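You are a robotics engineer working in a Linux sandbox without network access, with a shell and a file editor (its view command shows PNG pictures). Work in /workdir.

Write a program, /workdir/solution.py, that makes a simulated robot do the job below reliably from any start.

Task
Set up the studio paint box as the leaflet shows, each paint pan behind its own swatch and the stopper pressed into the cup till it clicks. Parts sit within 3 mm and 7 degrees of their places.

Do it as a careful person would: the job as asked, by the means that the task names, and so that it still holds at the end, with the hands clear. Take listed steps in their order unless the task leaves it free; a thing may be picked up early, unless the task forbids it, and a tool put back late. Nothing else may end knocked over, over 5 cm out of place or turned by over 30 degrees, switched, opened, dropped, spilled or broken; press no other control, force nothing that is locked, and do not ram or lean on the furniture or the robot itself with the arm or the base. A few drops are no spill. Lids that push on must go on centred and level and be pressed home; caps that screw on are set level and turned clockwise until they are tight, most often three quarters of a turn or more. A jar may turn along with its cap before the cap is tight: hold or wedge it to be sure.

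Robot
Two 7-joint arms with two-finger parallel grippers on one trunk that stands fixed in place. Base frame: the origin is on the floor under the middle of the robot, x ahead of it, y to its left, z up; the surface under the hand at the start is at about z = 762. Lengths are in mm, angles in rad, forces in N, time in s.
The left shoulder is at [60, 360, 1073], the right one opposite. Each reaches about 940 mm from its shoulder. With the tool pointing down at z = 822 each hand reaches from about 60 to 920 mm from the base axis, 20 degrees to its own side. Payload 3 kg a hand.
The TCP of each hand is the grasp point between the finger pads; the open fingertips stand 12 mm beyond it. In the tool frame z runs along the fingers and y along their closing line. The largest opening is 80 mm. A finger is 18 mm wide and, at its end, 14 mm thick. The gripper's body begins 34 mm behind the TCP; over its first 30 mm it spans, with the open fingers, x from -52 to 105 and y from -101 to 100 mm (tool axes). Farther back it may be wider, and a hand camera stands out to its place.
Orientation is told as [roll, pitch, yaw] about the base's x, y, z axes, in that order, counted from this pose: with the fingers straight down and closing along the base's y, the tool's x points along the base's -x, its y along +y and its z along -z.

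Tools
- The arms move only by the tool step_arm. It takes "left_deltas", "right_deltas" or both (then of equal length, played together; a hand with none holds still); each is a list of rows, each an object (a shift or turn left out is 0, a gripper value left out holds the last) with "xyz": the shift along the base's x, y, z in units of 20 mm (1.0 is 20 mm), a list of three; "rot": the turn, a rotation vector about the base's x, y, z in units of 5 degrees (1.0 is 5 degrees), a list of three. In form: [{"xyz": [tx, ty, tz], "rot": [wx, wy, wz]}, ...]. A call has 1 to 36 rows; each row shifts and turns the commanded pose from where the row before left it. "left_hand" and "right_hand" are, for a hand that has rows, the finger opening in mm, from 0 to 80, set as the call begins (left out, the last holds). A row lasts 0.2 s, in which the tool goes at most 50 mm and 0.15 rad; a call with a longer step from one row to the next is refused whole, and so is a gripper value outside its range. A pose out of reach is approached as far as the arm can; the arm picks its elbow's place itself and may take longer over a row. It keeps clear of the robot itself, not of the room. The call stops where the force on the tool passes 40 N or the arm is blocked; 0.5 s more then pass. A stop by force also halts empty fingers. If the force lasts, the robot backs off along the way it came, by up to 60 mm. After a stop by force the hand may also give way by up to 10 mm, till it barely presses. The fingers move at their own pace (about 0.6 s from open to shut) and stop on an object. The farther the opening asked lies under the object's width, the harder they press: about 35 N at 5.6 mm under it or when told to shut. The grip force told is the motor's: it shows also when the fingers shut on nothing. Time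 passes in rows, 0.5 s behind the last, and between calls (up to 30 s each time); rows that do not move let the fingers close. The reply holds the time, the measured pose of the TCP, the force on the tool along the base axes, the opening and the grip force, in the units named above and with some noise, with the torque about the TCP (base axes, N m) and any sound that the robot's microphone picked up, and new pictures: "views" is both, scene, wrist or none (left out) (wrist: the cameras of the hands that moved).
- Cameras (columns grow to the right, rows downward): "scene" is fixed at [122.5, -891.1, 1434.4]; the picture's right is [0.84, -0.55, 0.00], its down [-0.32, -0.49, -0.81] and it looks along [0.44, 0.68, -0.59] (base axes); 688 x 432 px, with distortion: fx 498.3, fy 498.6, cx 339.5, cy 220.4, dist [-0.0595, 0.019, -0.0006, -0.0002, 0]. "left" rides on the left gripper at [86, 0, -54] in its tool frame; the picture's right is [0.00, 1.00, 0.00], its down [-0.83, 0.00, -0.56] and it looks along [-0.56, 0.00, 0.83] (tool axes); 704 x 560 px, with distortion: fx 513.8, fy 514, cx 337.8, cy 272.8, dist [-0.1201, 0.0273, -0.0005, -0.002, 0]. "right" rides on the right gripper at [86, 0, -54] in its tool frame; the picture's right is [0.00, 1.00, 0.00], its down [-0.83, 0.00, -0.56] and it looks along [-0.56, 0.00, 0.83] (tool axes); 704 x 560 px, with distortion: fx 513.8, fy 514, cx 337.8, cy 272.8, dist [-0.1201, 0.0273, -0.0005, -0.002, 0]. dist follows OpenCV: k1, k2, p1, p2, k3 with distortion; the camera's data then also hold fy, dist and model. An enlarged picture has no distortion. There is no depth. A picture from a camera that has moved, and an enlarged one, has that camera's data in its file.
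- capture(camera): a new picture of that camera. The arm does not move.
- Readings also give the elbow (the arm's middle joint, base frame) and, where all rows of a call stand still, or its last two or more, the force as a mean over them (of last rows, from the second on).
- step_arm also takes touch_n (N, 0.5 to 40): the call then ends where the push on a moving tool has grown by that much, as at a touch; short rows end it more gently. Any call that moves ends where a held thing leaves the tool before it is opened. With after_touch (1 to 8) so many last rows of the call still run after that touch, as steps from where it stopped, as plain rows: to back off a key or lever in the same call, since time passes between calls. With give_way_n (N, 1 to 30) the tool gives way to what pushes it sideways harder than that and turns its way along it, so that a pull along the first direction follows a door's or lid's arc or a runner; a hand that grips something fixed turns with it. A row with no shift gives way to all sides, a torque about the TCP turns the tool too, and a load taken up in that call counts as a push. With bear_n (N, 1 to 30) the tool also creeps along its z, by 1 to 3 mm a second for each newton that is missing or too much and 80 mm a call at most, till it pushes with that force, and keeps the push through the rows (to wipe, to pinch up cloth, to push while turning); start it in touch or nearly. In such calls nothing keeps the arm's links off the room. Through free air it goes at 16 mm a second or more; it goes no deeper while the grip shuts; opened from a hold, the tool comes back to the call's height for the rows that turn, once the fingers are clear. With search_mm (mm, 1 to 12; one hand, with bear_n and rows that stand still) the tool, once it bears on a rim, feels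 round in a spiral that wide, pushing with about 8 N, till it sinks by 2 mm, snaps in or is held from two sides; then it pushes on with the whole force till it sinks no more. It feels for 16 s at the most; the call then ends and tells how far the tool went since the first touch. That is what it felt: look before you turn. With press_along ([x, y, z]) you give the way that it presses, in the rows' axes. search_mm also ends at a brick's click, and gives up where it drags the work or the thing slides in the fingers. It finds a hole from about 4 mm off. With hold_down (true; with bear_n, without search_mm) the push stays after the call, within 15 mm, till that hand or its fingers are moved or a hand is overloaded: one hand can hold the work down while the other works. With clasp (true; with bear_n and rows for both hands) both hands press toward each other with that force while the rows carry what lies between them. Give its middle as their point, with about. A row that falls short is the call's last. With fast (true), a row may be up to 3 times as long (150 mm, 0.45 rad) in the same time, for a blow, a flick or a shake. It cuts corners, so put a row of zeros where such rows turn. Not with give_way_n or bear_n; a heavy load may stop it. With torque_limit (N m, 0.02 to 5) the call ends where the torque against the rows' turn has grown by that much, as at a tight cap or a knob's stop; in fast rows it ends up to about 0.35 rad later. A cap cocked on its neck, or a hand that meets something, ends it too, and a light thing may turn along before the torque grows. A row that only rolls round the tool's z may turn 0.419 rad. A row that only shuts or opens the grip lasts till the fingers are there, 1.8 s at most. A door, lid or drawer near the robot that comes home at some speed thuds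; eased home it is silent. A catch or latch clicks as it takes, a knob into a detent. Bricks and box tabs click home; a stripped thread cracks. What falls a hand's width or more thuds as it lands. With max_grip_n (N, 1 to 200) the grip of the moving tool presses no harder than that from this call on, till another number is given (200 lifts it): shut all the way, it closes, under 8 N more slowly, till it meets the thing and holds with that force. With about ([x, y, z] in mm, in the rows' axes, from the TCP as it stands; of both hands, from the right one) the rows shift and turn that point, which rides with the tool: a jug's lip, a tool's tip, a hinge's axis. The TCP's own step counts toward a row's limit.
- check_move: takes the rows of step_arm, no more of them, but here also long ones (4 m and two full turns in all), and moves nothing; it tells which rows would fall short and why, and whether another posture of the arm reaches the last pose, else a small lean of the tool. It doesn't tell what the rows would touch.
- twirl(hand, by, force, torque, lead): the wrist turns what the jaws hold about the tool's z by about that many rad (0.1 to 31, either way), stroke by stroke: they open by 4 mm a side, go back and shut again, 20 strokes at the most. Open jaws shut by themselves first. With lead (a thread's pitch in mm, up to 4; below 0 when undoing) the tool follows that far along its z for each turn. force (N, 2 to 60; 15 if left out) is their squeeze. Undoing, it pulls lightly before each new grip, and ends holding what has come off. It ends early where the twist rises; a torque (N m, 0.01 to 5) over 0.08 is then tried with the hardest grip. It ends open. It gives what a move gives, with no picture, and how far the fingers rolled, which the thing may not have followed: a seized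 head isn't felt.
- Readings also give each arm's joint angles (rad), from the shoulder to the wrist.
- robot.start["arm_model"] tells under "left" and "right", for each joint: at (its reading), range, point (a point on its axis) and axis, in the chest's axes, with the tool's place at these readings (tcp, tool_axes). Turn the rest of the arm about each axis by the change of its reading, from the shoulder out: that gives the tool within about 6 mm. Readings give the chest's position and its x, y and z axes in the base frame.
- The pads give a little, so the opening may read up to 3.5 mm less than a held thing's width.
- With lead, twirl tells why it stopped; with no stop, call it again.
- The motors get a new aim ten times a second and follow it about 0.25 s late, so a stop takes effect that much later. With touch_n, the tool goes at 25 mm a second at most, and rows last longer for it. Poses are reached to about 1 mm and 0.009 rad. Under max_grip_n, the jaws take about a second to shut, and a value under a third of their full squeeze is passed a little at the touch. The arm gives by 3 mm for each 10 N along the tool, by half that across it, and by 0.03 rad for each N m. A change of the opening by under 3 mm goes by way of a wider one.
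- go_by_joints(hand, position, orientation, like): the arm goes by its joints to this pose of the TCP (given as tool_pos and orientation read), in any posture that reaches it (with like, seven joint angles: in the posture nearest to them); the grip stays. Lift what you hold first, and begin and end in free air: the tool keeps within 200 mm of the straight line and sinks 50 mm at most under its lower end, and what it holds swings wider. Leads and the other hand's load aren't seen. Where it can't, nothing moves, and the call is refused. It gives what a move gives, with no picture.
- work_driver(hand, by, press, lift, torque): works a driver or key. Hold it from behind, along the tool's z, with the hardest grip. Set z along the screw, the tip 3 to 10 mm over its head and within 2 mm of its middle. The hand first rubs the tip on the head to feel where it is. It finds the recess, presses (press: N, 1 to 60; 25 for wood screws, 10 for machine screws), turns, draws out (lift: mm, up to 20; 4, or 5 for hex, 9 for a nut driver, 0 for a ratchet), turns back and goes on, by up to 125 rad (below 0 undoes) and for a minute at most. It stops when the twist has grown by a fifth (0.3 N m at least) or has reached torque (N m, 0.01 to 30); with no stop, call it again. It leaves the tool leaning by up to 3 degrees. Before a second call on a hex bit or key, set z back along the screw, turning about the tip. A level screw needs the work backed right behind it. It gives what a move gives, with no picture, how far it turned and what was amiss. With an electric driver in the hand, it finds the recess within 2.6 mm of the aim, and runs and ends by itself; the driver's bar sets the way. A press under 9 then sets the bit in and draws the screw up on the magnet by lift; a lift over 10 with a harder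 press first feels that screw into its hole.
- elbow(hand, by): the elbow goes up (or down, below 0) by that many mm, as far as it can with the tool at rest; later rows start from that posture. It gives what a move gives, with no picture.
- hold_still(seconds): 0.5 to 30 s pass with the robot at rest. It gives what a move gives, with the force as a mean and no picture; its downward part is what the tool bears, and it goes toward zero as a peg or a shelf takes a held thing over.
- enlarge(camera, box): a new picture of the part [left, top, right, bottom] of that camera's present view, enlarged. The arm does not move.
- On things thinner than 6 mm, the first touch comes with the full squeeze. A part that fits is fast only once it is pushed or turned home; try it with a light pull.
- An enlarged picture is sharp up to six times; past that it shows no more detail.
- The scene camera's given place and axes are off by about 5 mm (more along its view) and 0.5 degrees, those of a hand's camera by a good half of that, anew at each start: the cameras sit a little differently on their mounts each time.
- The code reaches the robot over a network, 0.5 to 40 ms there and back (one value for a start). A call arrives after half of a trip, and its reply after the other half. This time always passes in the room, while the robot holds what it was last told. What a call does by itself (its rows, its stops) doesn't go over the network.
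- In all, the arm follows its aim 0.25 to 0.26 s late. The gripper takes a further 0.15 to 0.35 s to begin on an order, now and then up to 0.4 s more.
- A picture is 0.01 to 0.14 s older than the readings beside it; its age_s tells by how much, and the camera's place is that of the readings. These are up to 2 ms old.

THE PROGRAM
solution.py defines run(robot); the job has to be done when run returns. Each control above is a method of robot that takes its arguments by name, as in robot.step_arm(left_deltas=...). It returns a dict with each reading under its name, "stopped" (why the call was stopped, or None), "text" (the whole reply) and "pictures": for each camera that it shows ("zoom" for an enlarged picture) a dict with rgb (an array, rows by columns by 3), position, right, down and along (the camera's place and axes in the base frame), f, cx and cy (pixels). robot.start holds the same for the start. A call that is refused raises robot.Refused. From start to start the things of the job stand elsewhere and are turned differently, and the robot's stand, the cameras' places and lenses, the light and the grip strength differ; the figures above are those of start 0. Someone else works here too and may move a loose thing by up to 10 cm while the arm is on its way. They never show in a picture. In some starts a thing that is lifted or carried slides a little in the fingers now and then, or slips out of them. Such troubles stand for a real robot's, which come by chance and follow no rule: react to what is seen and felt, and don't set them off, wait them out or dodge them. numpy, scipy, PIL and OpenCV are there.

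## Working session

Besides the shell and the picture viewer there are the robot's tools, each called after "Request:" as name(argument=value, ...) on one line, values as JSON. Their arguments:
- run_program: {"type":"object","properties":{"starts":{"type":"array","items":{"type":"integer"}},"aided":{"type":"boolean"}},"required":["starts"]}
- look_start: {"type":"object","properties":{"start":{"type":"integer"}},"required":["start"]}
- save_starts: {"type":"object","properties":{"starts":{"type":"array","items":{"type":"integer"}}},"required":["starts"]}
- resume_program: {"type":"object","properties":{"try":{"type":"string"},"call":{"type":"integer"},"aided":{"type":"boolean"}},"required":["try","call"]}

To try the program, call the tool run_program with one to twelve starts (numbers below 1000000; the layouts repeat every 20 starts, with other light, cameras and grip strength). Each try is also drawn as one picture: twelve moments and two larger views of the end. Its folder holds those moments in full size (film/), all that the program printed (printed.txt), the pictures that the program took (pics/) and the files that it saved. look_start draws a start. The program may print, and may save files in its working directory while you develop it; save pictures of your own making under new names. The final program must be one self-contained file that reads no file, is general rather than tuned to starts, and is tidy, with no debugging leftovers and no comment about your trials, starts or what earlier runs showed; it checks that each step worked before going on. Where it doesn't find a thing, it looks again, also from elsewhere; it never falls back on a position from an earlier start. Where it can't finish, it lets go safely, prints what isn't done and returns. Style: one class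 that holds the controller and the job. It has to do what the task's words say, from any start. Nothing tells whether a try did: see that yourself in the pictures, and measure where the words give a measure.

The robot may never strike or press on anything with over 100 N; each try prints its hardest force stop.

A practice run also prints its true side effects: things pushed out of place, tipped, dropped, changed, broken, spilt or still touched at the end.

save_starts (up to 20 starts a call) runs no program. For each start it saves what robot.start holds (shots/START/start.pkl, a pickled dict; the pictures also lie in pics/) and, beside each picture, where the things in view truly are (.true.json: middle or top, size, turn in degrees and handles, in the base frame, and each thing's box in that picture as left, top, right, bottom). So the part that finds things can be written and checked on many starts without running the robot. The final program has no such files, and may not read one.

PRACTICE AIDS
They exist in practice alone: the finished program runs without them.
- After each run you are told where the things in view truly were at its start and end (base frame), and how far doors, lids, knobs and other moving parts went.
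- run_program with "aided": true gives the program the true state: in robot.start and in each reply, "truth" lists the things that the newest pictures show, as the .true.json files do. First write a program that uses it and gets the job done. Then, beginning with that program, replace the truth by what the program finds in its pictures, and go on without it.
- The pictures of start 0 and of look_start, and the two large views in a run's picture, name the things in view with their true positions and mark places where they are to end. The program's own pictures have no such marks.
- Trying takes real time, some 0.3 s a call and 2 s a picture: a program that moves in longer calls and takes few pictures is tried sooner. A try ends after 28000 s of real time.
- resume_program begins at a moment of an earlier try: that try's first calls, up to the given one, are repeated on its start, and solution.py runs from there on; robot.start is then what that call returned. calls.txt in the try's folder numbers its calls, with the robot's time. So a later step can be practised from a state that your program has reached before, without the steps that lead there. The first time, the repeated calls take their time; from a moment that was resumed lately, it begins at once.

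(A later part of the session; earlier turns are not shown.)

```bash
cd /workdir; ls runs/009_start12/film runs/009_start12/pics | head -30; grep -h "plan " runs/008_start*/printed.txt | grep -v None | awk '{for(i=1;i<=NF;i++) if($i=="pick") print $(i-7),$(i-6),$(i+1),$(i+2),$(i+4)}' | awk '$4>0' | sort | uniq | awk 'NR%6==0' | head -50; grep -n "let go" runs/009_start12/log.txt runs/009_start11/log.txt | cut -c1-250
```

```text
runs/009_start12/film:
00_0s.png
01_38s.png
02_79s.png
03_120s.png
04_217s.png
05_316s.png
06_509s.png
07_698s.png
08_914s.png
09_1068s.png
10_1247s.png
11_1451s.png

runs/009_start12/pics:
000_left.json
000_left.png
000_right.json
000_right.png
000_scene.json
000_scene.png
003_right.json
003_right.png
006_right.json
006_right.png
009_right.json
009_right.png
011_right.json
011_right.png
014_right.json
brush left (786.6 54.4 y-90.4
brush right (736.1 3.4 y89.2
pan left (509.7 61.0 y-85.1
pan left (559.7 116.2 y-92.0
pan left (625.5 116.2 y-86.0
pan left (659.4 173.7 y-95.0
pan left (709.3 174.0 y-95.1
pan left (725.3 173.7 y-88.9
pan left (725.7 124.1 y-88.9
pan left (775.4 120.1 y-93.2
pan right (530.5 6.3 y87.6
pan right (581.3 2.6 y87.4
pan right (609.1 173.8 y85.0
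pan right (609.7 73.9 y84.8
pan right (658.5 119.9 y92.1
pan right (659.2 65.7 y87.9
pan right (659.4 124.2 y85.1
pan right (675.0 119.7 y87.1
pan right (675.5 19.2 y87.0
pan right (709.2 66.5 y88.1
pan right (724.9 15.8 y94.2
pan right (725.5 16.3 y94.0
runs/009_start12/log.txt:82:[104 t266 r683]   let go (447.4 -203.3 767.5 y1.7 t45.0) (447.3 -199.6 783.2 y91.8 t45.0) [1.827, 1.045, -1.061, 2.337, 0.421, 0.86, -1.208]
runs/009_start12/log.txt:119:[170 t400 r1046]   let go (446.5 -105.6 764.5 y1.6 t29.8) (446.6 -108.3 783.7 y91.7 t30.2) [1.176, 0.461, -0.621, 2.447, 1.639, 0.684, -2.482]
runs/009_start12/log.txt:150:[220 t509 r1330]   let go (449.2 -204.4 771.1 y1.5 t60.2) (449.1 -200.0 787.1 y91.6 t44.8) [1.531, 0.703, -0.855, 2.354, -0.12, 0.806, -0.82]
runs/009_start12/log.txt:514:[805 t1318 r3039]   let go (455.3 -453.8 782.2 y61.4 t60.2) (461.7 -442.3 798.6 y60.8 t29.8) [1.11, -1.447, -1.953, 2.569, -1.492, 0.829, -0.686]
runs/009_start11/log.txt:175:[195 t668 r1846]   let go (478.7 -156.0 761.6 y125.5 t14.8) (472.6 -160.3 779.5 y-144.3 t45.2) [1.328, 0.904, -0.321, 1.6, -0.681, 0.929, -0.923]
runs/009_start11/log.txt:247:[311 t872 r2241]   let go (484.5 -204.9 776.0 y5.4 t104.6) (484.3 -203.3 783.5 y95.2 t45.4) [1.63, 0.916, -0.97, 2.288, 0.127, 0.766, -1.079]
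runs/009_start11/log.txt:289:[358 t1050 r2762]   let go (485.3 -204.7 762.7 y5.2 t15.0) (484.6 -197.3 780.6 y95.2 t45.0) [1.421, 0.737, -0.798, 2.269, -0.201, 0.785, -0.834]
runs/009_start11/log.txt:573:[670 t1685 r4395]   let go (656.5 -336.5 778.7 y50.7 t1.1) (652.3 -340.7 802.7 y51.6 t37.5) [-0.18, 0.552, 0.199, 2.11, 1.457, 0.391, -2.285]
```

View /workdir/runs/009_start12/film.png

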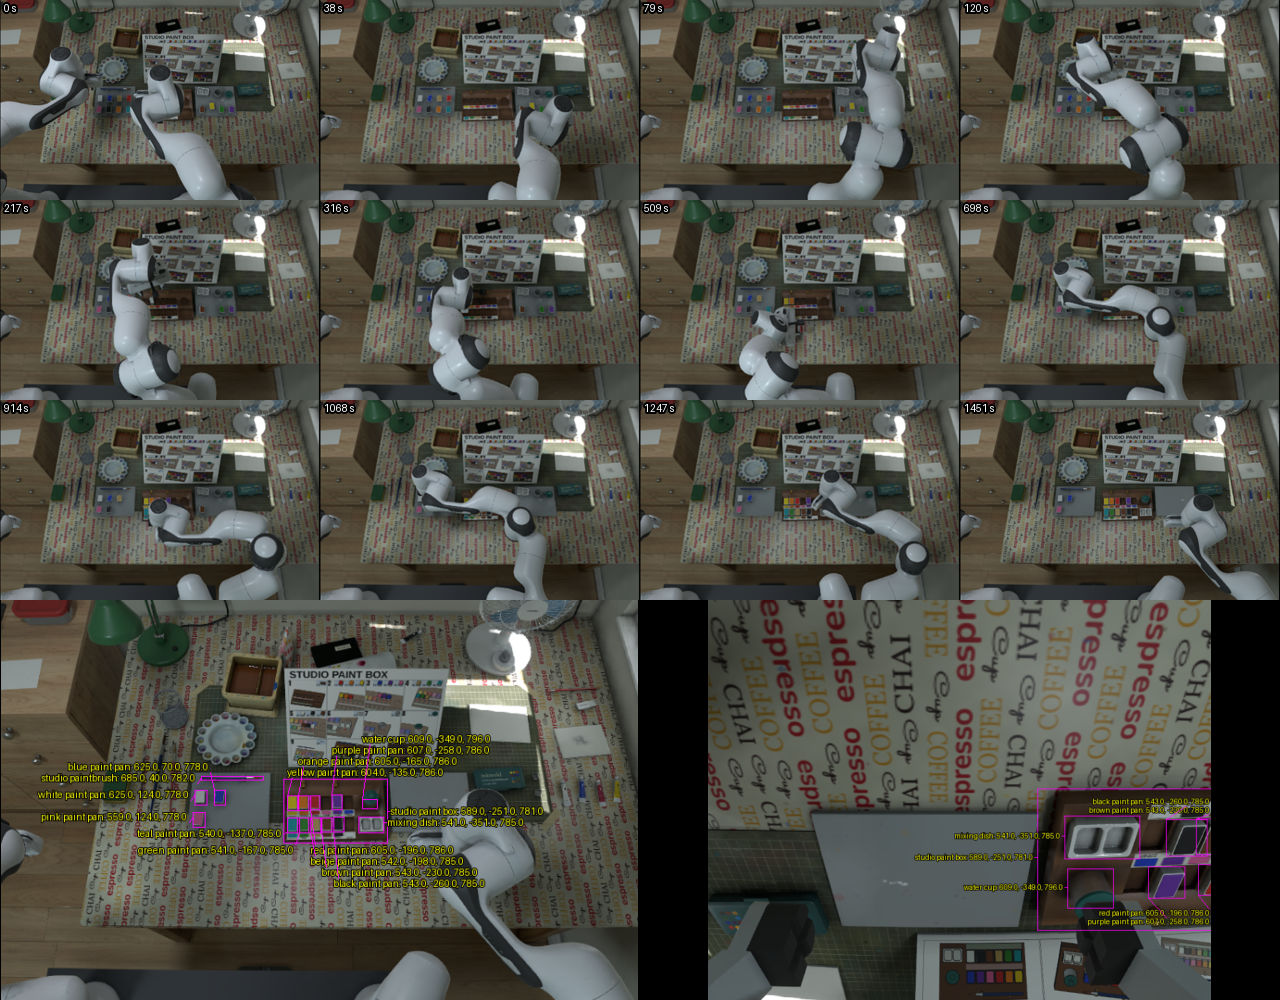

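```bash
cd /workdir; n=$(grep -n "== pink" runs/009_start3/log.txt | cut -d: -f1); grep -n -E "== |DROP" runs/009_start3/log.txt | cut -c1-120 | head -8;  sed -n "$n,+42p" runs/009_start3/log.txt | cut -c1-215
```

```text
42:[58 t77 r197] == yellow pan
47:[67 t97 r218] DROP yellow pan plain (621.9 -331.3 812.9 y2.5 t0.3) [ 3.4 28.9 -0.1]
65:[101 t142 r300] == orange pan
75:[120 t167 r358] == red pan
85:[141 t193 r424] == pink pan
90:[149 t209 r461] DROP pink pan rough (646.7 -149.7 833.1 y-0.2 t34.5) [  3.4 -28.5  -0.1]
190:[284 t542 r1420] == purple pan
253:[307 t682 r2360] == blue pan
[141 t193 r424] == pink pan
[141 t193 r427]   plan pink pan right w38 open 50/50 cost 2.2 pick (609.2 174.2 791.2 y85.0 t0.0) put (652.9 -166.1 799.6 y90.3 t1.1)  3.0s
[143 t197 r436]   see PAN pink pan (609.3 173.9 770.7 y175.2 t0.0) s1.00/1.00 v1.00 [ 0.1 -0.3  1.2] [(0.06, 'pink'), (0.39, 'beige')]
[143 t197 r440]   plan pink pan right w38 open 50/50 cost 2.2 pick (609.3 173.9 792.4 y85.2 t0.0) put (652.9 -166.1 799.6 y90.3 t1.1)  3.8s
[147 t204 r450]   shut 36.9 (609.0 175.3 793.1 y85.3 t0.2) [-0.1, 0.2, 0.1] [0.3, 0.4, -0.6]
[149 t209 r461] DROP pink pan rough (646.7 -149.7 833.1 y-0.2 t34.5) [  3.4 -28.5  -0.1]
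Trying again: the pink pan was dropped
[153 t215 r470] scan right (635.1 -239.6 1007.4 y12.0 t19.2)
[154 t215 r484]   see WHITE_PAN None (652.5 -168.1 780.2 y-0.3 t0.0) s0.56/0.58 v0.76 [-2.4 -4.8  9.3] []
[155 t215 r486]   see WHITE_PAN None (587.7 -139.3 770.9 y0.0 t0.0) s0.00/0.00 v0.00 [0. 0. 0.] []
[156 t215 r489]   see WHITE_PAN white pan (585.5 -179.9 796.2 y0.3 t8.6) s0.56/0.68 v1.00 [-2.2 -9.4 25.3] [(0.13, 'white'), (0.42, 'beige')]
[156 t215 r489]   missing ['pink pan']
[156 t215 r504]   tumbled pink pan pic 153 [ 655.3 -233.3] 52 (625.8 -185.0 807.5 y82.6 t98.2) s0.76 m0.58 v0.78 top 0.86 TRUE [653.0, -169.0, 790.0] t157 [-35.7 -16.1  16.3]
[157 t215 r523]   tumbled pink pan pic 157 [ 617.3 -185.1] 10 (628.1 -179.1 799.8 y37.4 t101.2) s0.82 m0.63 v0.62 top 0.87 TRUE [653.0, -169.0, 790.0] t157 [-33.4 -10.1   8.2]
[157 t215 r524]   plan pink pan right w26 open 38/38 cost 32.6 pick (610.8 -180.8 808.4 y-5.4 t42.0) put (491.7 -133.3 781.3 y120.3 t45.0) RELAY t15 1.1s
[159 t241 r575]   tumbled pink pan pic 159 [ 619.6 -179.1] 10 (615.8 -175.5 806.7 y-0.6 t164.0) s0.64 m0.46 v0.76 top 0.65 TRUE [653.0, -169.0, 790.0] t157 [-39.6  -6.4   8.3]
[159 t241 r578]   plan pink pan right w26 open 38/38 cost 37.0 pick (601.9 -175.4 810.5 y-1.3 t44.0) put (493.7 -136.7 790.9 y120.3 t45.0) RELAY t75 2.2s
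[163 t267 r605]   shut 0.0 (601.8 -175.2 811.0 y-1.5 t44.0) [0.2, -1.3, 0.1] [0.4, -0.2, 0.2]
Trying again: the pink pan is not between the fingers
[167 t273 r615] scan right (593.9 -181.8 1009.7 y18.4 t19.2)
[168 t273 r636]   see WHITE_PAN None (656.2 -164.8 770.9 y0.0 t0.0) s0.00/0.00 v0.00 [0. 0. 0.] []
[169 t273 r639]   see PAN None (578.7 -221.5 829.7 y0.6 t6.1) s0.42/0.48 v1.00 [-11.5   6.9  58.8] []
[170 t273 r642]   see PAN None (636.3 -221.9 809.6 y0.8 t5.7) s0.33/0.46 v1.00 [-13.9   6.4  38.7] []
[170 t273 r642]   missing ['pink pan']
[170 t273 r664]   tumbled pink pan pic 167 [ 615.8 -175.5] 52 (651.4 -165.9 800.9 y-0.6 t157.3) s1.00 m0.92 v0.66 top 1.00 TRUE [653.0, -169.0, 790.0] t157 [-1.5 -0.2  2.9]
[171 t273 r690]   tumbled pink pan pic 171 [ 651.5 -169.2] 10 (652.0 -165.4 800.0 y-0.7 t158.0) s1.00 m0.90 v0.66 top 1.00 TRUE [653.0, -169.0, 790.0] t157 [-0.8  0.3  2. ]
[171 t273 r699]   plan pink pan right w38 open 50/50 cost 28.3 pick (651.7 -174.0 804.7 y90.0 t23.1) put (495.8 -188.6 781.6 y90.3 t45.0) RELAY t90 8.8s
[173 t295 r725]   tumbled pink pan pic 173 [ 652.2 -168.7] 10 (652.0 -167.0 798.7 y1.3 t157.0) s0.95 m0.78 v0.66 top 0.95 TRUE [653.0, -169.0, 790.0] t157 [-0.8 -1.4  0.7]
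[173 t295 r734]   plan pink pan right w38 open 50/50 cost 28.1 pick (652.1 -175.5 803.5 y91.6 t22.0) put (495.8 -188.6 781.6 y90.3 t45.0) RELAY t90 9.3s
[178 t312 r752]   shut 37.0 (652.7 -174.9 804.5 y92.0 t22.0) [0.3, -0.1, 0.0] [0.5, 0.5, 1.1]
[182 t321 r770]   let go (495.0 -190.9 774.4 y0.2 t89.9) (495.0 -189.7 784.1 y90.3 t45.1) [1.721, 1.133, -1.07, 2.173, 0.447, 0.939, -1.248]
[187 t330 r785] scan right (475.7 -199.1 1008.5 y21.3 t19.3)
[188 t330 r802]   see PAN None (564.0 -226.4 802.0 y0.3 t7.7) s0.30/0.50 v0.74 [-20.3   2.1  31.1] []
[189 t330 r805]   see PAN None (580.5 -140.1 775.5 y0.6 t0.0) s0.53/0.00 v0.71 [-2.6 -0.4  4.7] []
[190 t330 r808]   see PAN None (580.0 -80.9 776.1 y0.6 t0.0) s0.51/0.00 v0.72 [-3.1 -2.4  5.2] []
[190 t330 r808]   missing ['pink pan']
[190 t330 r820]   tumbled pink pan pic 187 [ 495.  -190.9] 52 (496.3 -208.0 781.5 y8.7 t84.3) s0.72 m0.66 v0.85 top 0.72 TRUE [495.0, -200.0, 773.0] t90 [1.2 0.6 9.4]
[191 t330 r837]   tumbled pink pan pic 191 [ 496.2 -199.4] 10 (490.3 -209.6 791.4 y169.9 t87.2) s0.80 m0.72 v0.71 top 0.80 TRUE [495.0, -200.0, 773.0] t90 [-4.8 -0.9 18.9]
[191 t330 r839]   plan pink pan right w26 open 38/38 cost 28.4 pick (492.5 -191.8 801.7 y103.9 t44.1) put (493.5 -193.8 783.5 y60.3 t30.0) RELAY t15 1.7s
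[193 t350 r868]   tumbled pink pan pic 193 [ 490.2 -200.9] 10 (497.7 -191.9 779.8 y0.8 t81.4) s0.95 m0.88 v0.57 top 0.95 TRUE [495.0, -200.0, 773.0] t90 [ 2.7 -0.4  8.1]
[193 t350 r871]   plan pink pan right w38 open 50/50 cost 17.7 pick (497.1 -210.2 794.5 y93.4 t36.5) put (495.7 -178.0 779.2 y90.3 t45.0) RELAY t0 3.3s
[195 t358 r900]   tumbled pink pan pic 195 [ 497.7 -200.4] 10 None top 0.52 TRUE [495.0, -200.0, 773.0] t90 
Trying again: the pink pan is not where it was
```

```bash
cd /workdir; n=$(grep -n "== blue" runs/009_start9/log.txt | cut -d: -f1); sed -n "$n,+9p" runs/009_start9/log.txt | cut -c1-215;  n=$(grep -n "== white" runs/009_start15/log.txt | cut -d: -f1); sed -n "$n,+9p" runs/009_start15/log.txt | cut -c1-215
```

```text
[275 t663 r1977] == blue pan
[276 t672 r1986]   plan blue pan right w38 open 50/50 cost 2.0 pick (641.0 124.5 791.5 y127.9 t0.0) put (622.0 -236.4 799.6 y87.4 t0.1)  2.5s
[278 t676 r1994]   see PAN blue pan (640.4 123.4 770.6 y37.8 t0.0) s0.95/0.96 v1.00 [-0.5 -1.1  0.8] [(0.09, 'blue'), (0.41, 'purple')]
[278 t676 r1996]   plan blue pan right w38 open 50/50 cost 2.0 pick (640.4 123.4 792.3 y127.8 t0.0) put (622.0 -236.4 799.6 y87.4 t0.1)  1.5s
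[280 t678 r1999]   see PAN blue pan (640.5 123.7 770.5 y37.8 t0.1) s0.94/0.94 v1.00 [ 0.   0.3 -0.1] [(0.08, 'blue'), (0.41, 'purple')]
[280 t678 r2000]   plan blue pan right w38 open 50/50 cost 2.0 pick (640.5 123.7 792.2 y127.8 t0.0) put (622.0 -236.4 799.6 y87.4 t0.1)  1.3s
[282 t680 r2004]   see PAN blue pan (640.5 123.7 770.5 y37.8 t0.1) s0.95/0.95 v1.00 [-0. -0.  0.] [(0.09, 'blue'), (0.41, 'purple')]
[282 t680 r2004]   plan blue pan right w38 open 50/50 cost 2.0 pick (640.5 123.7 792.2 y127.8 t0.0) put (622.0 -236.4 799.6 y87.4 t0.1)  0.7s
Trying again: no grip on the blue pan can be settled on
[283 t682 r2008]   plan blue pan right w38 open 50/50 cost 2.0 pick (640.5 123.7 792.2 y127.8 t0.0) put (622.0 -236.4 799.6 y87.4 t0.1)  2.2s
[573 t1381 r4179] == white pan
[574 t1382 r4181]   plan white pan right w38 open 50/50 cost 1.9 pick (584.3 190.2 792.5 y42.7 t0.0) put (513.9 -220.3 799.8 y87.9 t0.1)  1.1s
[576 t1386 r4188]   see WHITE_PAN white pan (583.5 187.5 771.8 y132.6 t0.0) s0.84/0.85 v0.76 [-0.7 -2.7  0.9] [(0.04, 'white'), (0.45, 'beige')]
[576 t1386 r4189]   plan white pan right w38 open 50/50 cost 1.9 pick (583.5 187.5 793.5 y42.6 t0.0) put (513.9 -220.3 799.8 y87.9 t0.1)  0.5s
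[578 t1388 r4193]   see WHITE_PAN white pan (583.7 187.3 772.3 y132.5 t0.1) s0.83/0.84 v0.75 [ 0.2 -0.2  0.5] [(0.04, 'white'), (0.45, 'beige')]
[578 t1388 r4194]   plan white pan right w38 open 50/50 cost 1.9 pick (583.7 187.3 794.0 y42.5 t0.0) put (513.9 -220.3 799.8 y87.9 t0.1)  0.9s
[580 t1390 r4198]   see WHITE_PAN white pan (583.7 187.3 772.3 y132.5 t0.1) s0.83/0.83 v0.75 [ 0. -0.  0.] [(0.04, 'white'), (0.45, 'beige')]
[580 t1390 r4199]   plan white pan right w38 open 50/50 cost 1.9 pick (583.7 187.3 794.0 y42.5 t0.0) put (513.9 -220.3 799.8 y87.9 t0.1)  1.1s
Trying again: no grip on the white pan can be settled on
[581 t1391 r4202]   plan white pan right w38 open 50/50 cost 1.9 pick (583.7 187.3 794.0 y42.5 t0.0) put (513.9 -220.3 799.8 y87.9 t0.1)  1.0s
```

```bash
cd /workdir; sec(){ n=$(grep -n "== $2" runs/009_start$1/log.txt | head -1 | cut -d: -f1); echo "######## $1 $2"; sed -n "$n,+$3p" runs/009_start$1/log.txt | grep -v -E "see (PAN|WHITE_PAN) None|missing|scan " | sed -E 's/ t[0-9]+ r[0-9]+\]/]/' | cut -c1-175; }; sec 14 red 45; sec 14 green 36; sec 6 green 36
```

```text
######## 14 red
[131] == red pan
[132]   plan red pan right w38 open 50/50 cost 2.6 pick (725.2 12.1 792.8 y90.0 t0.0) put (732.2 -149.4 799.7 y87.8 t0.1)  1.1s
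[134]   see PAN red pan (724.7 11.4 770.2 y0.2 t0.0) s1.00/1.00 v1.00 [-0.5 -0.7 -0.9] [(0.03, 'red'), (0.32, 'orange')]
[134]   plan red pan right w38 open 50/50 cost 2.6 pick (724.7 11.4 791.9 y90.2 t0.0) put (732.2 -149.4 799.7 y87.8 t0.1)  0.5s
[139]   shut 36.9 (724.5 11.0 792.8 y90.2 t0.3) [0.1, 0.6, 0.5] [-0.4, 0.0, 0.9]
[141] DROP red pan plain (727.3 -43.0 812.9 y-0.6 t0.0) [  1.3 -26.6   0. ]
Trying again: the red pan was dropped
[146]   see WHITE_PAN white pan (727.1 -36.1 762.7 y13.3 t0.0) s1.00/0.79 v1.00 [ 3.   4.1 -9.8] [(0.11, 'white'), (0.48, 'beige')]
[148]   tumbled red pan pic 145 [ 730.8 -121.6] 52 (707.2 -155.6 801.4 y-19.5 t102.4) s0.84 m0.56 v0.59 top 0.84 TRUE [728.0, -36.0, 770.0] t180 [ -29.3 -119.2   29.5]
[149]   tumbled red pan pic 149 [ 698.7 -155.2] 10 (707.7 -156.3 799.0 y-19.3 t101.7) s0.88 m0.56 v0.57 top 0.88 TRUE [728.0, -36.0, 770.0] t180 [ -28.8 -120.    27.2]
[149]   plan red pan right w26 open 38/38 cost 33.2 pick (690.3 -154.9 807.5 y0.2 t41.9) put (568.7 -190.6 783.0 y117.8 t45.0) RELAY t15 3.9s
[151]   tumbled red pan pic 151 [ 699.2 -156. ] 10 None top 0.73 TRUE [728.0, -36.0, 770.0] t180 
Trying again: the red pan is not where it was
[155]   see WHITE_PAN white pan (726.9 -36.5 763.1 y13.3 t0.0) s0.99/0.99 v1.00 [ 2.8  4.7 -9.4] [(0.08, 'white'), (0.47, 'beige')]
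[157]   tumbled red pan pic 154 [ 707.7 -156.3] 52 (704.5 -163.2 805.2 y-69.4 t103.1) s0.78 m0.54 v0.74 top 0.81 TRUE [728.0, -36.0, 770.0] t180 [ -32.  -126.9   33.2]
[158]   tumbled red pan pic 158 [ 696.  -162.9] 10 (707.3 -157.4 797.2 y6.0 t105.1) s0.88 m0.54 v0.55 top 0.88 TRUE [728.0, -36.0, 770.0] t180 [ -29.  -121.1   25. ]
[158]   plan red pan right w26 open 38/38 cost 30.8 pick (692.2 -157.3 806.8 y-3.0 t30.2) put (569.7 -192.4 786.3 y117.8 t45.0) RELAY t30 4.5s
[160]   tumbled red pan pic 160 [ 699.  -157.1] 10 None top 0.71 TRUE [728.0, -36.0, 770.0] t180 
Trying again: the red pan is not where it was
[164]   see WHITE_PAN white pan (726.7 -36.3 763.3 y13.3 t0.0) s0.99/0.99 v1.00 [ 3.8  4.5 -9.3] [(0.1, 'white'), (0.46, 'beige')]
[166]   tumbled red pan pic 163 [ 707.3 -157.4] 52 (705.9 -150.9 802.5 y-92.0 t106.8) s0.86 m0.52 v0.67 top 0.86 TRUE [728.0, -36.0, 770.0] t180 [ -30.4 -114.6   30. ]
[167]   tumbled red pan pic 167 [ 697.6 -150.6] 10 (706.0 -152.3 801.9 y-92.2 t105.8) s0.74 m0.47 v0.68 top 0.81 TRUE [728.0, -36.0, 770.0] t180 [ -30.3 -116.    29.6]
[167]   plan red pan right w38 open 50/50 cost 30.9 pick (690.8 -151.8 811.4 y-2.4 t30.8) put (572.4 -191.8 783.3 y87.8 t45.0) RELAY t30 13.5s
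[169]   tumbled red pan pic 169 [ 697.7 -152. ] 10 None top 0.69 TRUE [728.0, -36.0, 770.0] t180 
Trying again: the red pan is not where it was
[172]   see WHITE_PAN white pan (727.0 -36.1 763.1 y13.3 t0.0) s1.00/0.99 v1.00 [ 3.7  5.4 -9.5] [(0.09, 'white'), (0.46, 'beige')]
[174]   tumbled red pan pic 171 [ 706.  -152.3] 52 (668.4 -120.3 791.2 y-180.0 t166.6) s0.93 m0.61 v0.40 top 0.93 TRUE [728.0, -36.0, 770.0] t180 [-60.6 -82.6  12.7]
[175]   tumbled red pan pic 175 [ 667.4 -118.6] 10 (667.5 -121.2 798.9 y-179.9 t167.3) s0.83 m0.54 v0.55 top 0.85 TRUE [728.0, -36.0, 770.0] t180 [-62.  -84.1  20.4]
[175]   plan red pan right w26 open 38/38 cost 32.7 pick (660.3 -122.0 806.2 y-3.8 t20.9) put (572.5 -144.0 792.7 y117.8 t45.0) RELAY t105 13.1s
[177]   tumbled red pan pic 177 [ 666.  -120.1] 10 None top 0.66 TRUE [728.0, -36.0, 770.0] t180 
######## 14 green
[409] == green pan
[409]   plan green pan right w38 open 50/50 cost 1.3 pick (659.3 -500.0 791.5 y89.1 t0.0) put (669.4 -115.0 799.8 y87.9 t0.1)  1.0s
[411]   see PAN green pan (658.5 -500.7 770.1 y-0.8 t0.0) s1.00/1.00 v1.00 [-0.9 -0.7  0.2] [(0.12, 'green'), (0.53, 'beige')]
[411]   plan green pan right w38 open 50/50 cost 1.3 pick (658.5 -500.7 791.8 y89.2 t0.0) put (669.4 -115.0 799.8 y87.9 t0.1)  2.7s
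[414]   shut 37.0 (656.8 -502.9 791.4 y89.0 t0.2) [0.2, -0.2, -0.4] [-0.2, 0.6, -0.8]
[416] DROP green pan plain (668.1 -144.2 814.3 y-2.2 t0.2) [ 0.9 29.8  0. ]
Trying again: the green pan was dropped
[421]   see WHITE_PAN white pan (727.1 -35.7 762.7 y13.3 t0.0) s1.00/0.97 v1.00 [ 5.3  2.1 -9.9] [(0.08, 'white'), (0.46, 'beige')]
[422]   see WHITE_PAN white pan (672.1 -114.6 771.9 y-1.4 t0.0) s0.84/0.78 v0.69 [ 0.7 -0.  -0.7] [(0.1, 'white'), (0.48, 'beige')]
[423]   tumbled green pan pic 420 [672.4 -56.8] 52 (728.6 -35.0 775.7 y-167.1 t177.7) s0.99 m0.95 v0.71 top 0.99 TRUE [669.0, -117.0, 790.0] t160 [ 59.9  82.2 -22.9]
[424]   tumbled green pan pic 424 [728.9 -34.8] 10 (726.9 -35.8 780.3 y-166.7 t179.0) s0.99 m0.95 v0.71 top 0.99 TRUE [669.0, -117.0, 790.0] t160 [ 58.   81.3 -18.4]
[424]   plan green pan right w38 open 50/50 cost 29.4 pick (725.3 -29.1 783.7 y102.8 t29.7) put (576.1 -95.9 787.5 y87.9 t30.0) RELAY t120 10.1s
[426]   tumbled green pan pic 426 [727.  -35.7] 10 (727.5 -36.6 779.8 y-166.4 t176.8) s0.98 m0.86 v0.68 top 0.98 TRUE [669.0, -117.0, 790.0] t160 [ 58.   80.6 -18.8]
[426]   plan green pan right w38 open 50/50 cost 29.2 pick (726.0 -30.1 783.5 y104.8 t27.8) put (576.1 -95.9 787.5 y87.9 t30.0) RELAY t120 6.1s
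[431]   shut 36.6 (726.0 -28.6 787.1 y104.4 t27.6) [1.1, -0.1, 0.3] [0.3, -0.1, -0.7]
[435]   let go (576.3 -95.1 783.7 y-2.3 t119.8) (576.3 -94.6 791.3 y87.7 t30.2) [-0.208, 0.668, 0.635, 2.189, 0.513, 0.239, -1.737]
[441]   see WHITE_PAN white pan (578.7 -74.0 758.2 y176.6 t1.8) s0.89/0.97 v1.00 [  3.9   3.1 -14.4] [(0.08, 'white'), (0.48, 'beige')]
[443]   tumbled green pan pic 440 [576.3 -95.1] 52 (578.5 -73.6 773.8 y-3.0 t178.8) s0.80 m0.76 v0.71 top 0.97 TRUE [669.0, -117.0, 790.0] t160 [-90.4  43.2 -24.9]
[444]   tumbled green pan pic 444 [578.6 -73.8] 10 (577.9 -74.0 776.9 y-3.4 t178.0) s0.97 m0.93 v0.71 top 0.97 TRUE [669.0, -117.0, 790.0] t160 [-90.8  42.9 -21.8]
[444]   plan green pan right w38 open 50/50 cost 29.6 pick (577.4 -80.8 780.3 y87.7 t29.5) put (574.9 -95.7 784.8 y147.9 t45.0) RELAY t105 6.4s
[446]   tumbled green pan pic 446 [578.2 -74.1] 10 (577.3 -75.5 776.9 y176.4 t178.2) s0.88 m0.71 v0.71 top 0.88 TRUE [669.0, -117.0, 790.0] t160 [-91.7  41.8 -21.8]
[446]   plan green pan right w38 open 50/50 cost 29.6 pick (577.9 -65.8 778.4 y86.2 t43.2) put (576.2 -95.1 787.0 y87.9 t30.0) RELAY t105 5.8s
[448]   tumbled green pan pic 448 [577.3 -75.2] 10 (577.7 -74.4 778.2 y-4.1 t172.2) s0.97 m0.90 v0.68 top 0.97 TRUE [669.0, -117.0, 790.0] t160 [-92.1  41.8 -20.4]
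[448]   plan green pan right w38 open 50/50 cost 28.6 pick (577.6 -80.9 782.2 y83.7 t24.5) put (574.9 -95.7 784.8 y147.9 t45.0) RELAY t105 10.0s
[450]   tumbled green pan pic 450 [576.9 -75.2] 10 (577.2 -76.2 777.1 y176.5 t178.0) s0.94 m0.80 v0.71 top 0.94 TRUE [669.0, -117.0, 790.0] t160 [-91.8  41.1 -21.5]
[450]   plan green pan right w38 open 50/50 cost 29.5 pick (577.7 -66.6 778.7 y86.4 t43.0) put (576.2 -95.1 787.0 y87.9 t30.0) RELAY t105 8.9s
Trying again: no grip on the green pan can be settled on
[451]   plan green pan right w38 open 50/50 cost 29.5 pick (577.7 -66.6 778.7 y86.4 t43.0) put (576.2 -95.1 787.0 y87.9 t30.0) RELAY t105 8.4s
[453]   tumbled green pan pic 453 [577.2 -75.9] 10 (577.8 -74.6 777.8 y176.6 t175.1) s0.99 m0.94 v0.68 top 0.99 TRUE [669.0, -117.0, 790.0] t160 [-91.4  41.7 -20.9]
[453]   plan green pan right w38 open 50/50 cost 28.7 pick (577.5 -81.2 781.7 y85.9 t25.4) put (574.9 -95.7 784.8 y147.9 t45.0) RELAY t105 10.3s
######## 6 green
[336] == green pan
[336]   plan green pan right w38 open 50/50 cost 0.7 pick (516.3 -495.6 790.7 y-40.9 t0.0) put (521.7 -104.5 799.4 y89.9 t0.1)  2.1s
[338]   see PAN green pan (516.1 -495.6 770.0 y49.1 t0.0) s1.00/1.00 v1.00 [-0.2  0.   0.9] [(0.02, 'green'), (0.59, 'beige')]
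[338]   plan green pan right w38 open 50/50 cost 0.7 pick (516.1 -495.6 791.7 y-40.9 t0.0) put (521.7 -104.5 799.4 y89.9 t0.1)  0.6s
[342]   shut 37.1 (515.6 -496.9 791.3 y-41.0 t0.4) [-0.2, 0.0, 0.4] [-0.4, 0.0, 0.4]
[344] DROP green pan rough (514.0 -168.0 848.2 y-15.6 t44.6) [ 0.3 23.1 -0.1]
Trying again: the green pan was dropped
[348]   see WHITE_PAN white pan (506.3 -168.4 785.2 y136.8 t0.0) s0.89/0.81 v1.00 [-2.2  1.4 14. ] [(0.04, 'white'), (0.42, 'beige')]
[349]   see DISH None (587.8 -119.9 771.2 y90.0 t0.0) s0.00/0.00 v0.00 [0. 0. 0.] []
[350]   see DISH None (587.8 -213.5 771.2 y90.0 t0.0) s0.00/0.00 v0.00 [0. 0. 0.] []
[351]   see DISH None (587.8 -150.5 771.2 y90.0 t0.0) s0.00/0.00 v0.00 [0. 0. 0.] []
[351]   tumbled green pan pic 347 [514.7 -97. ] 52 (494.8 -102.5 807.3 y-92.2 t98.0) s0.83 m0.51 v0.73 top 0.83 TRUE [506.0, -169.0, 794.0] t180 [-19.7  66.5  12.1]
[352]   tumbled green pan pic 352 [ 486.3 -102.5] 10 None top 0.75 TRUE [506.0, -169.0, 794.0] t180 
[352]   tumbled green pan pic 347 [ 514.7 -197. ] 52 (494.6 -213.4 808.2 y-87.2 t98.4) s0.80 m0.63 v0.76 top 0.80 TRUE [506.0, -169.0, 794.0] t180 [-20.  -44.3  12.9]
[353]   tumbled green pan pic 353 [ 486.  -213.3] 10 (496.1 -209.2 799.7 y46.4 t99.3) s0.80 m0.61 v0.62 top 0.80 TRUE [506.0, -169.0, 794.0] t180 [-18.4 -40.1   4.3]
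[353]   plan green pan right w26 open 38/38 cost 31.8 pick (479.0 -211.1 808.8 y-6.5 t40.4) put (423.8 -182.8 781.6 y119.9 t45.0) RELAY t15 4.4s
[355]   tumbled green pan pic 355 [ 487.6 -209.1] 10 None top 0.73 TRUE [506.0, -169.0, 794.0] t180 
Trying again: the green pan is not where it was
[361]   see WHITE_PAN white pan (599.4 -362.7 776.0 y144.7 t2.7) s0.53/0.61 v0.94 [-0.2  4.8  4.8] [(0.07, 'white'), (0.41, 'beige')]
[361]   tumbled green pan pic 358 [ 496.1 -209.2] 52 (476.5 -224.5 799.6 y89.0 t77.9) s0.79 m0.74 v0.63 top 0.79 TRUE [506.0, -169.0, 794.0] t180 [-21.  -55.6   7.4]
[362]   tumbled green pan pic 362 [ 485.  -224.6] 10 (493.7 -218.0 802.9 y84.1 t103.5) s0.75 m0.63 v0.82 top 0.75 TRUE [506.0, -169.0, 794.0] t180 [-20.7 -49.    6.9]
[362]   plan green pan right w38 open 50/50 cost 34.9 pick (477.7 -211.7 814.3 y6.4 t36.6) put (427.6 -131.7 784.0 y89.9 t45.0) RELAY t30 8.1s
[364]   tumbled green pan pic 364 [ 485.3 -218. ] 10 None top 0.65 TRUE [506.0, -169.0, 794.0] t180 
Trying again: the green pan is not where it was
[370]   tumbled green pan pic 367 [ 493.7 -218. ] 52 (494.5 -225.2 800.5 y-90.1 t106.9) s0.79 m0.75 v0.64 top 0.82 TRUE [506.0, -169.0, 794.0] t180 [-19.7 -56.1   3.9]
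[371]   tumbled green pan pic 371 [ 486.3 -225.1] 10 (494.9 -224.8 799.5 y-90.1 t106.4) s0.89 m0.84 v0.67 top 0.89 TRUE [506.0, -169.0, 794.0] t180 [-19.4 -55.8   3.1]
```

```bash
cd /workdir; sec(){ n=$(grep -n "== $2" runs/009_start$1/log.txt | head -1 | cut -d: -f1); echo "######## $1 $2"; sed -n "$n,+$3p" runs/009_start$1/log.txt | grep -v -E "see (PAN|WHITE_PAN) None|missing|scan " | sed -E 's/ t[0-9]+ r[0-9]+\]/]/' | cut -c1-175; }; sec 14 brush 16; sec 6 brush 16; sec 10 cup 24; sec 15 cup 18;  sec 17 cup 24
```

```text
######## 14 brush
[1067] == brush
[1067]   plan brush left w9 open 21/21 cost 13.9 pick (786.1 103.9 789.6 y-90.1 t0.0) put (528.1 -31.3 773.1 y-92.2 t0.0) RELAY t0 0.6s
[1070]   see BRUSH brush (785.4 89.4 782.1 y-90.0 t0.1) s0.96/0.96 v0.95 [-0.6 -0.5  0.5] [(0.2, 'brush')]
[1070]   plan brush left w9 open 21/21 cost 13.8 pick (785.4 103.4 790.1 y-90.0 t0.0) put (528.1 -31.3 773.1 y-92.2 t0.0) RELAY t0 0.5s
[1074]   shut 7.5 (786.0 102.8 790.2 y-89.9 t0.2) [-0.7, -0.2, 0.4] [0.1, 0.3, -1.1]
[1081]   see BRUSH brush (526.9 -44.7 764.1 y-92.5 t0.1) s0.99/0.99 v0.93 [-1.8  0.5 -0.3] [(0.18, 'brush')]
[1082]   plan brush right w9 open 21/21 cost 6.3 pick (527.5 -30.7 772.1 y87.5 t0.0) put (782.6 -151.1 809.5 y87.8 t8.1)  0.1s
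[1085]   see BRUSH brush (526.4 -44.1 764.1 y-92.3 t0.1) s0.98/0.98 v0.86 [-0.5  0.6 -0. ] [(0.1, 'brush')]
[1085]   plan brush right w9 open 21/21 cost 6.3 pick (526.9 -30.1 772.1 y87.7 t0.0) put (782.6 -151.1 809.5 y87.8 t8.1)  0.1s
[1089]   shut 7.9 (527.7 -30.7 772.3 y87.9 t0.1) [0.6, 0.5, 0.2] [-0.4, 0.3, 0.5]
[1091] DROP brush plain (731.4 -141.9 818.3 y-92.2 t6.4) [ 25.5 -12.1  -0. ]
[1092]    step: stopped in row 3 (right hand): the force on the tool passed its limit   (797.3 -158.0 828.1 y87.9 t6.1) [0.2, -0.1, 0.0] 33.2
Trying again: the brush was dropped
[1096]   see BRUSH None (771.9 -149.2 777.1 y-90.0 t0.0) s0.00/0.00 v0.00 [0. 0. 0.] []
[1097]   see BRUSH None (771.9 -150.4 777.1 y-92.5 t0.0) s0.00/0.00 v0.00 [0. 0. 0.] []
[1098]   see BRUSH None (873.2 -60.8 784.3 y-158.7 t0.0) s0.60/0.59 v0.91 [-0.7 -2.6  7.3] []
######## 6 brush
[937] == brush
[937]   plan brush right w9 open 21/21 cost 2.9 pick (635.2 104.2 782.8 y90.1 t0.0) put (636.5 -135.8 803.6 y89.8 t12.0)  0.4s
[939]   see BRUSH brush (635.4 90.3 781.6 y-89.9 t0.0) s0.96/0.96 v0.85 [0.2 0.1 1.8] [(0.11, 'brush')]
[939]   plan brush right w9 open 21/21 cost 2.9 pick (635.4 104.3 784.6 y90.1 t0.0) put (636.5 -135.8 803.6 y89.8 t12.0)  0.6s
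[944]   shut 8.1 (635.6 103.2 784.6 y90.0 t0.3) [-0.8, 0.3, -0.2] [0.9, 0.6, -1.0]
[946] DROP brush plain (639.4 -120.3 818.0 y-90.3 t10.2) [  0.2 -30.    0. ]
Trying again: the brush was dropped
[951]   see BRUSH None (629.6 -127.3 775.7 y-80.0 t0.0) s0.00/0.00 v0.00 [0. 0. 0.] []
[952]   see BRUSH None (628.3 -125.8 775.7 y-80.0 t0.0) s0.00/0.00 v0.00 [0. 0. 0.] []
[955]   see BRUSH None (624.3 -123.1 775.7 y-80.0 t0.0) s0.00/0.00 v0.00 [0. 0. 0.] []
[956]   see BRUSH None (624.9 -123.4 775.7 y-80.0 t0.0) s0.00/0.00 v0.00 [0. 0. 0.] []
[959]   see BRUSH None (630.4 -128.3 775.7 y-80.0 t0.0) s0.00/0.00 v0.00 [0. 0. 0.] []
######## 10 cup
[621] == cup
[621]   plan cup right w42 open 54/54 cost 1.6 pick (753.1 -533.1 805.3 y30.0 t0.0) put (719.7 -334.6 813.8 y41.1 t0.1)  0.3s
[623]   see CUP cup (753.0 -532.9 769.6 y-0.0 t0.1) s0.72/0.72 v1.00 [-0.1  0.1  0. ] [(0.06, 'cup')]
[623]   plan cup right w42 open 54/54 cost 1.6 pick (753.0 -532.9 805.3 y30.0 t0.0) put (719.7 -334.6 813.8 y41.1 t0.1)  0.1s
[627]   shut 40.9 (751.3 -533.5 806.3 y30.0 t0.2) [0.3, 0.0, 0.4] [-0.6, 0.1, 0.3]
[629] DROP cup rough (706.4 -347.0 833.4 y41.0 t31.3) [0. 0. 0.]
Trying again: the cup was dropped
[633]   see CUP cup (688.1 -399.8 752.2 y0.3 t9.7) s0.35/0.60 v1.00 [ 10.4  -5.8 -19.5] [(0.11, 'cup')]
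[634]   see CUP None (652.1 -312.4 767.0 y0.0 t0.0) s0.32/0.30 v0.77 [ 0.5  1.6 -4.7] []
[635]   see CUP None (648.2 -351.5 770.5 y-0.0 t3.1) s0.25/0.31 v0.85 [-0.4 -1.6 -1.2] []
[635]   tumbled cup pic 632 [ 706.4 -347. ] 52 (680.7 -395.8 797.4 y103.1 t166.8) s0.66 m0.57 v0.68 top 0.77 TRUE [678.0, -400.0, 786.0] t162 [ 1.6  1.4 -1.3]
[636]   tumbled cup pic 636 [ 679.6 -398.6] 10 None top 0.81 TRUE [678.0, -400.0, 786.0] t162 
[636]   tumbled cup pic 632 [ 706.4 -447. ] 52 (679.3 -407.2 760.9 y-165.7 t17.5) s0.55 m0.46 v0.87 top 0.77 TRUE [678.0, -400.0, 786.0] t162 [  1.6  -3.3 -12.7]
[637]   tumbled cup pic 637 [ 679.6 -403.3] 10 None top 0.77 TRUE [678.0, -400.0, 786.0] t162 
[637]   tumbled cup pic 632 [ 706.4 -247. ] 52 None top 0.47 TRUE [678.0, -400.0, 786.0] t162 
[637]   tumbled cup pic 632 [ 606.4 -347. ] 52 None top 0.39 TRUE [678.0, -400.0, 786.0] t162 
[637]   tumbled cup pic 632 [ 806.4 -347. ] 52 (841.9 -397.2 791.4 y165.5 t80.5) s0.50 m0.46 v0.89 top 0.50 TRUE [678.0, -400.0, 786.0] t162 [167.1  15.3   7.5]
[638]   tumbled cup pic 638 [ 845.1 -384.7] 10 None top 0.48 TRUE [678.0, -400.0, 786.0] t162 
[638]   tumbled cup pic 632 [ 606.4 -447. ] 52 None top 0.39 TRUE [678.0, -400.0, 786.0] t162 
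[638]   tumbled cup pic 632 [ 606.4 -247. ] 52 None top 0.43 TRUE [678.0, -400.0, 786.0] t162 
[638]   tumbled cup pic 632 [ 806.4 -447. ] 52 None top 0.53 TRUE [678.0, -400.0, 786.0] t162 
[638]   tumbled cup pic 632 [ 806.4 -247. ] 52 None top 0.52 TRUE [678.0, -400.0, 786.0] t162 
######## 15 cup
[676] == cup
[676]   plan cup right w42 open 54/54 cost 0.3 pick (602.6 -482.6 805.7 y30.0 t0.0) put (575.5 -281.8 813.5 y57.9 t0.1)  0.4s
[678]   see CUP cup (602.3 -482.6 769.8 y-0.0 t0.1) s0.84/0.84 v1.00 [-0.4 -0.  -0.1] [(0.06, 'cup')]
[678]   plan cup right w42 open 54/54 cost 0.3 pick (602.3 -482.6 805.5 y30.0 t0.0) put (575.5 -281.8 813.5 y57.9 t0.1)  0.5s
[681]   shut 41.4 (601.5 -483.2 804.6 y30.1 t0.4) [0.5, 0.0, 0.0] [0.4, 0.3, -0.6]
[683] DROP cup rough (573.7 -380.6 845.9 y46.0 t30.2) [-3.8 28.9 -0.1]
Trying again: the cup was dropped
[687]   see CUP None (507.9 -261.5 762.3 y0.0 t0.0) s0.29/0.31 v0.75 [ 1.2  2.5 -9.7] []
[688]   see CUP None (505.5 -300.2 770.4 y-0.0 t2.0) s0.24/0.33 v0.87 [-0.1 -1.3 -1.5] []
[688]   tumbled cup pic 686 [ 562.6 -294.3] 52 (545.1 -343.9 779.9 y-90.1 t90.1) s0.67 m0.58 v0.88 top 0.67 TRUE [525.0, -344.0, 783.0] t90 [ 7.1  0.1 -3.1]
[689]   tumbled cup pic 689 [ 532.1 -343.9] 10 (545.1 -343.5 781.1 y-90.3 t90.0) s0.80 m0.72 v0.84 top 0.80 TRUE [525.0, -344.0, 783.0] t90 [ 7.   0.6 -1.9]
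[689]   plan cup None 0.4s
[689]   plan cup None 0.2s
[689]   plan cup None 0.2s
[689]   plan cup None 0.2s
Trying again: the cup cannot be gripped where it lies
######## 17 cup
[691] == cup
[691]   plan cup right w42 open 54/54 cost 1.0 pick (720.6 -494.8 806.2 y30.0 t0.0) put (643.5 -295.5 813.6 y44.5 t1.2)  0.4s
[693]   see CUP cup (719.4 -495.1 770.0 y-0.0 t0.1) s0.80/0.80 v1.00 [-1.1 -0.3 -0.5] [(0.05, 'cup')]
[693]   plan cup right w42 open 54/54 cost 1.0 pick (719.4 -495.1 805.7 y30.0 t0.0) put (643.5 -295.5 813.6 y44.5 t1.2)  0.4s
[697]   shut 41.2 (719.5 -494.5 806.5 y29.9 t0.2) [0.1, -0.4, 0.0] [-0.1, 0.5, -0.6]
[699] DROP cup rough (642.9 -359.2 833.7 y40.5 t39.7) [-9.6 25.   0.2]
Trying again: the cup was dropped
[703]   see CUP None (573.5 -275.9 772.0 y-0.0 t0.0) s0.33/0.32 v0.83 [-0.1  1.4  0.6] []
[703]   tumbled cup pic 702 [ 615.6 -284.6] 52 None top 0.51 TRUE [649.0, -397.0, 791.0] t90 
[703]   tumbled cup pic 702 [ 615.6 -384.6] 52 None top 0.45 TRUE [649.0, -397.0, 791.0] t90 
[703]   tumbled cup pic 702 [ 615.6 -184.6] 52 None top 0.53 TRUE [649.0, -397.0, 791.0] t90 
[703]   tumbled cup pic 702 [ 515.6 -284.6] 52 None top 0.46 TRUE [649.0, -397.0, 791.0] t90 
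[703]   tumbled cup pic 702 [ 715.6 -284.6] 52 None top 0.51 TRUE [649.0, -397.0, 791.0] t90 
[703]   tumbled cup pic 702 [ 515.6 -384.6] 52 None top 0.40 TRUE [649.0, -397.0, 791.0] t90 
[703]   tumbled cup pic 702 [ 515.6 -184.6] 52 None top 0.41 TRUE [649.0, -397.0, 791.0] t90 
[703]   tumbled cup pic 702 [ 715.6 -384.6] 52 None top 0.47 TRUE [649.0, -397.0, 791.0] t90 
[703]   tumbled cup pic 702 [ 715.6 -184.6] 52 None top 0.53 TRUE [649.0, -397.0, 791.0] t90 
[706]   see CUP None (574.9 -314.1 760.4 y0.0 t0.0) s0.34/0.34 v0.77 [ -2.    2.7 -11. ] []
[706]   tumbled cup pic 705 [ 615.6 -284.6] 52 None top 0.48 TRUE [649.0, -397.0, 791.0] t90 
[706]   tumbled cup pic 705 [ 615.6 -384.6] 52 None top 0.46 TRUE [649.0, -397.0, 791.0] t90 
[706]   tumbled cup pic 705 [ 615.6 -184.6] 52 None top 0.59 TRUE [649.0, -397.0, 791.0] t90 
```

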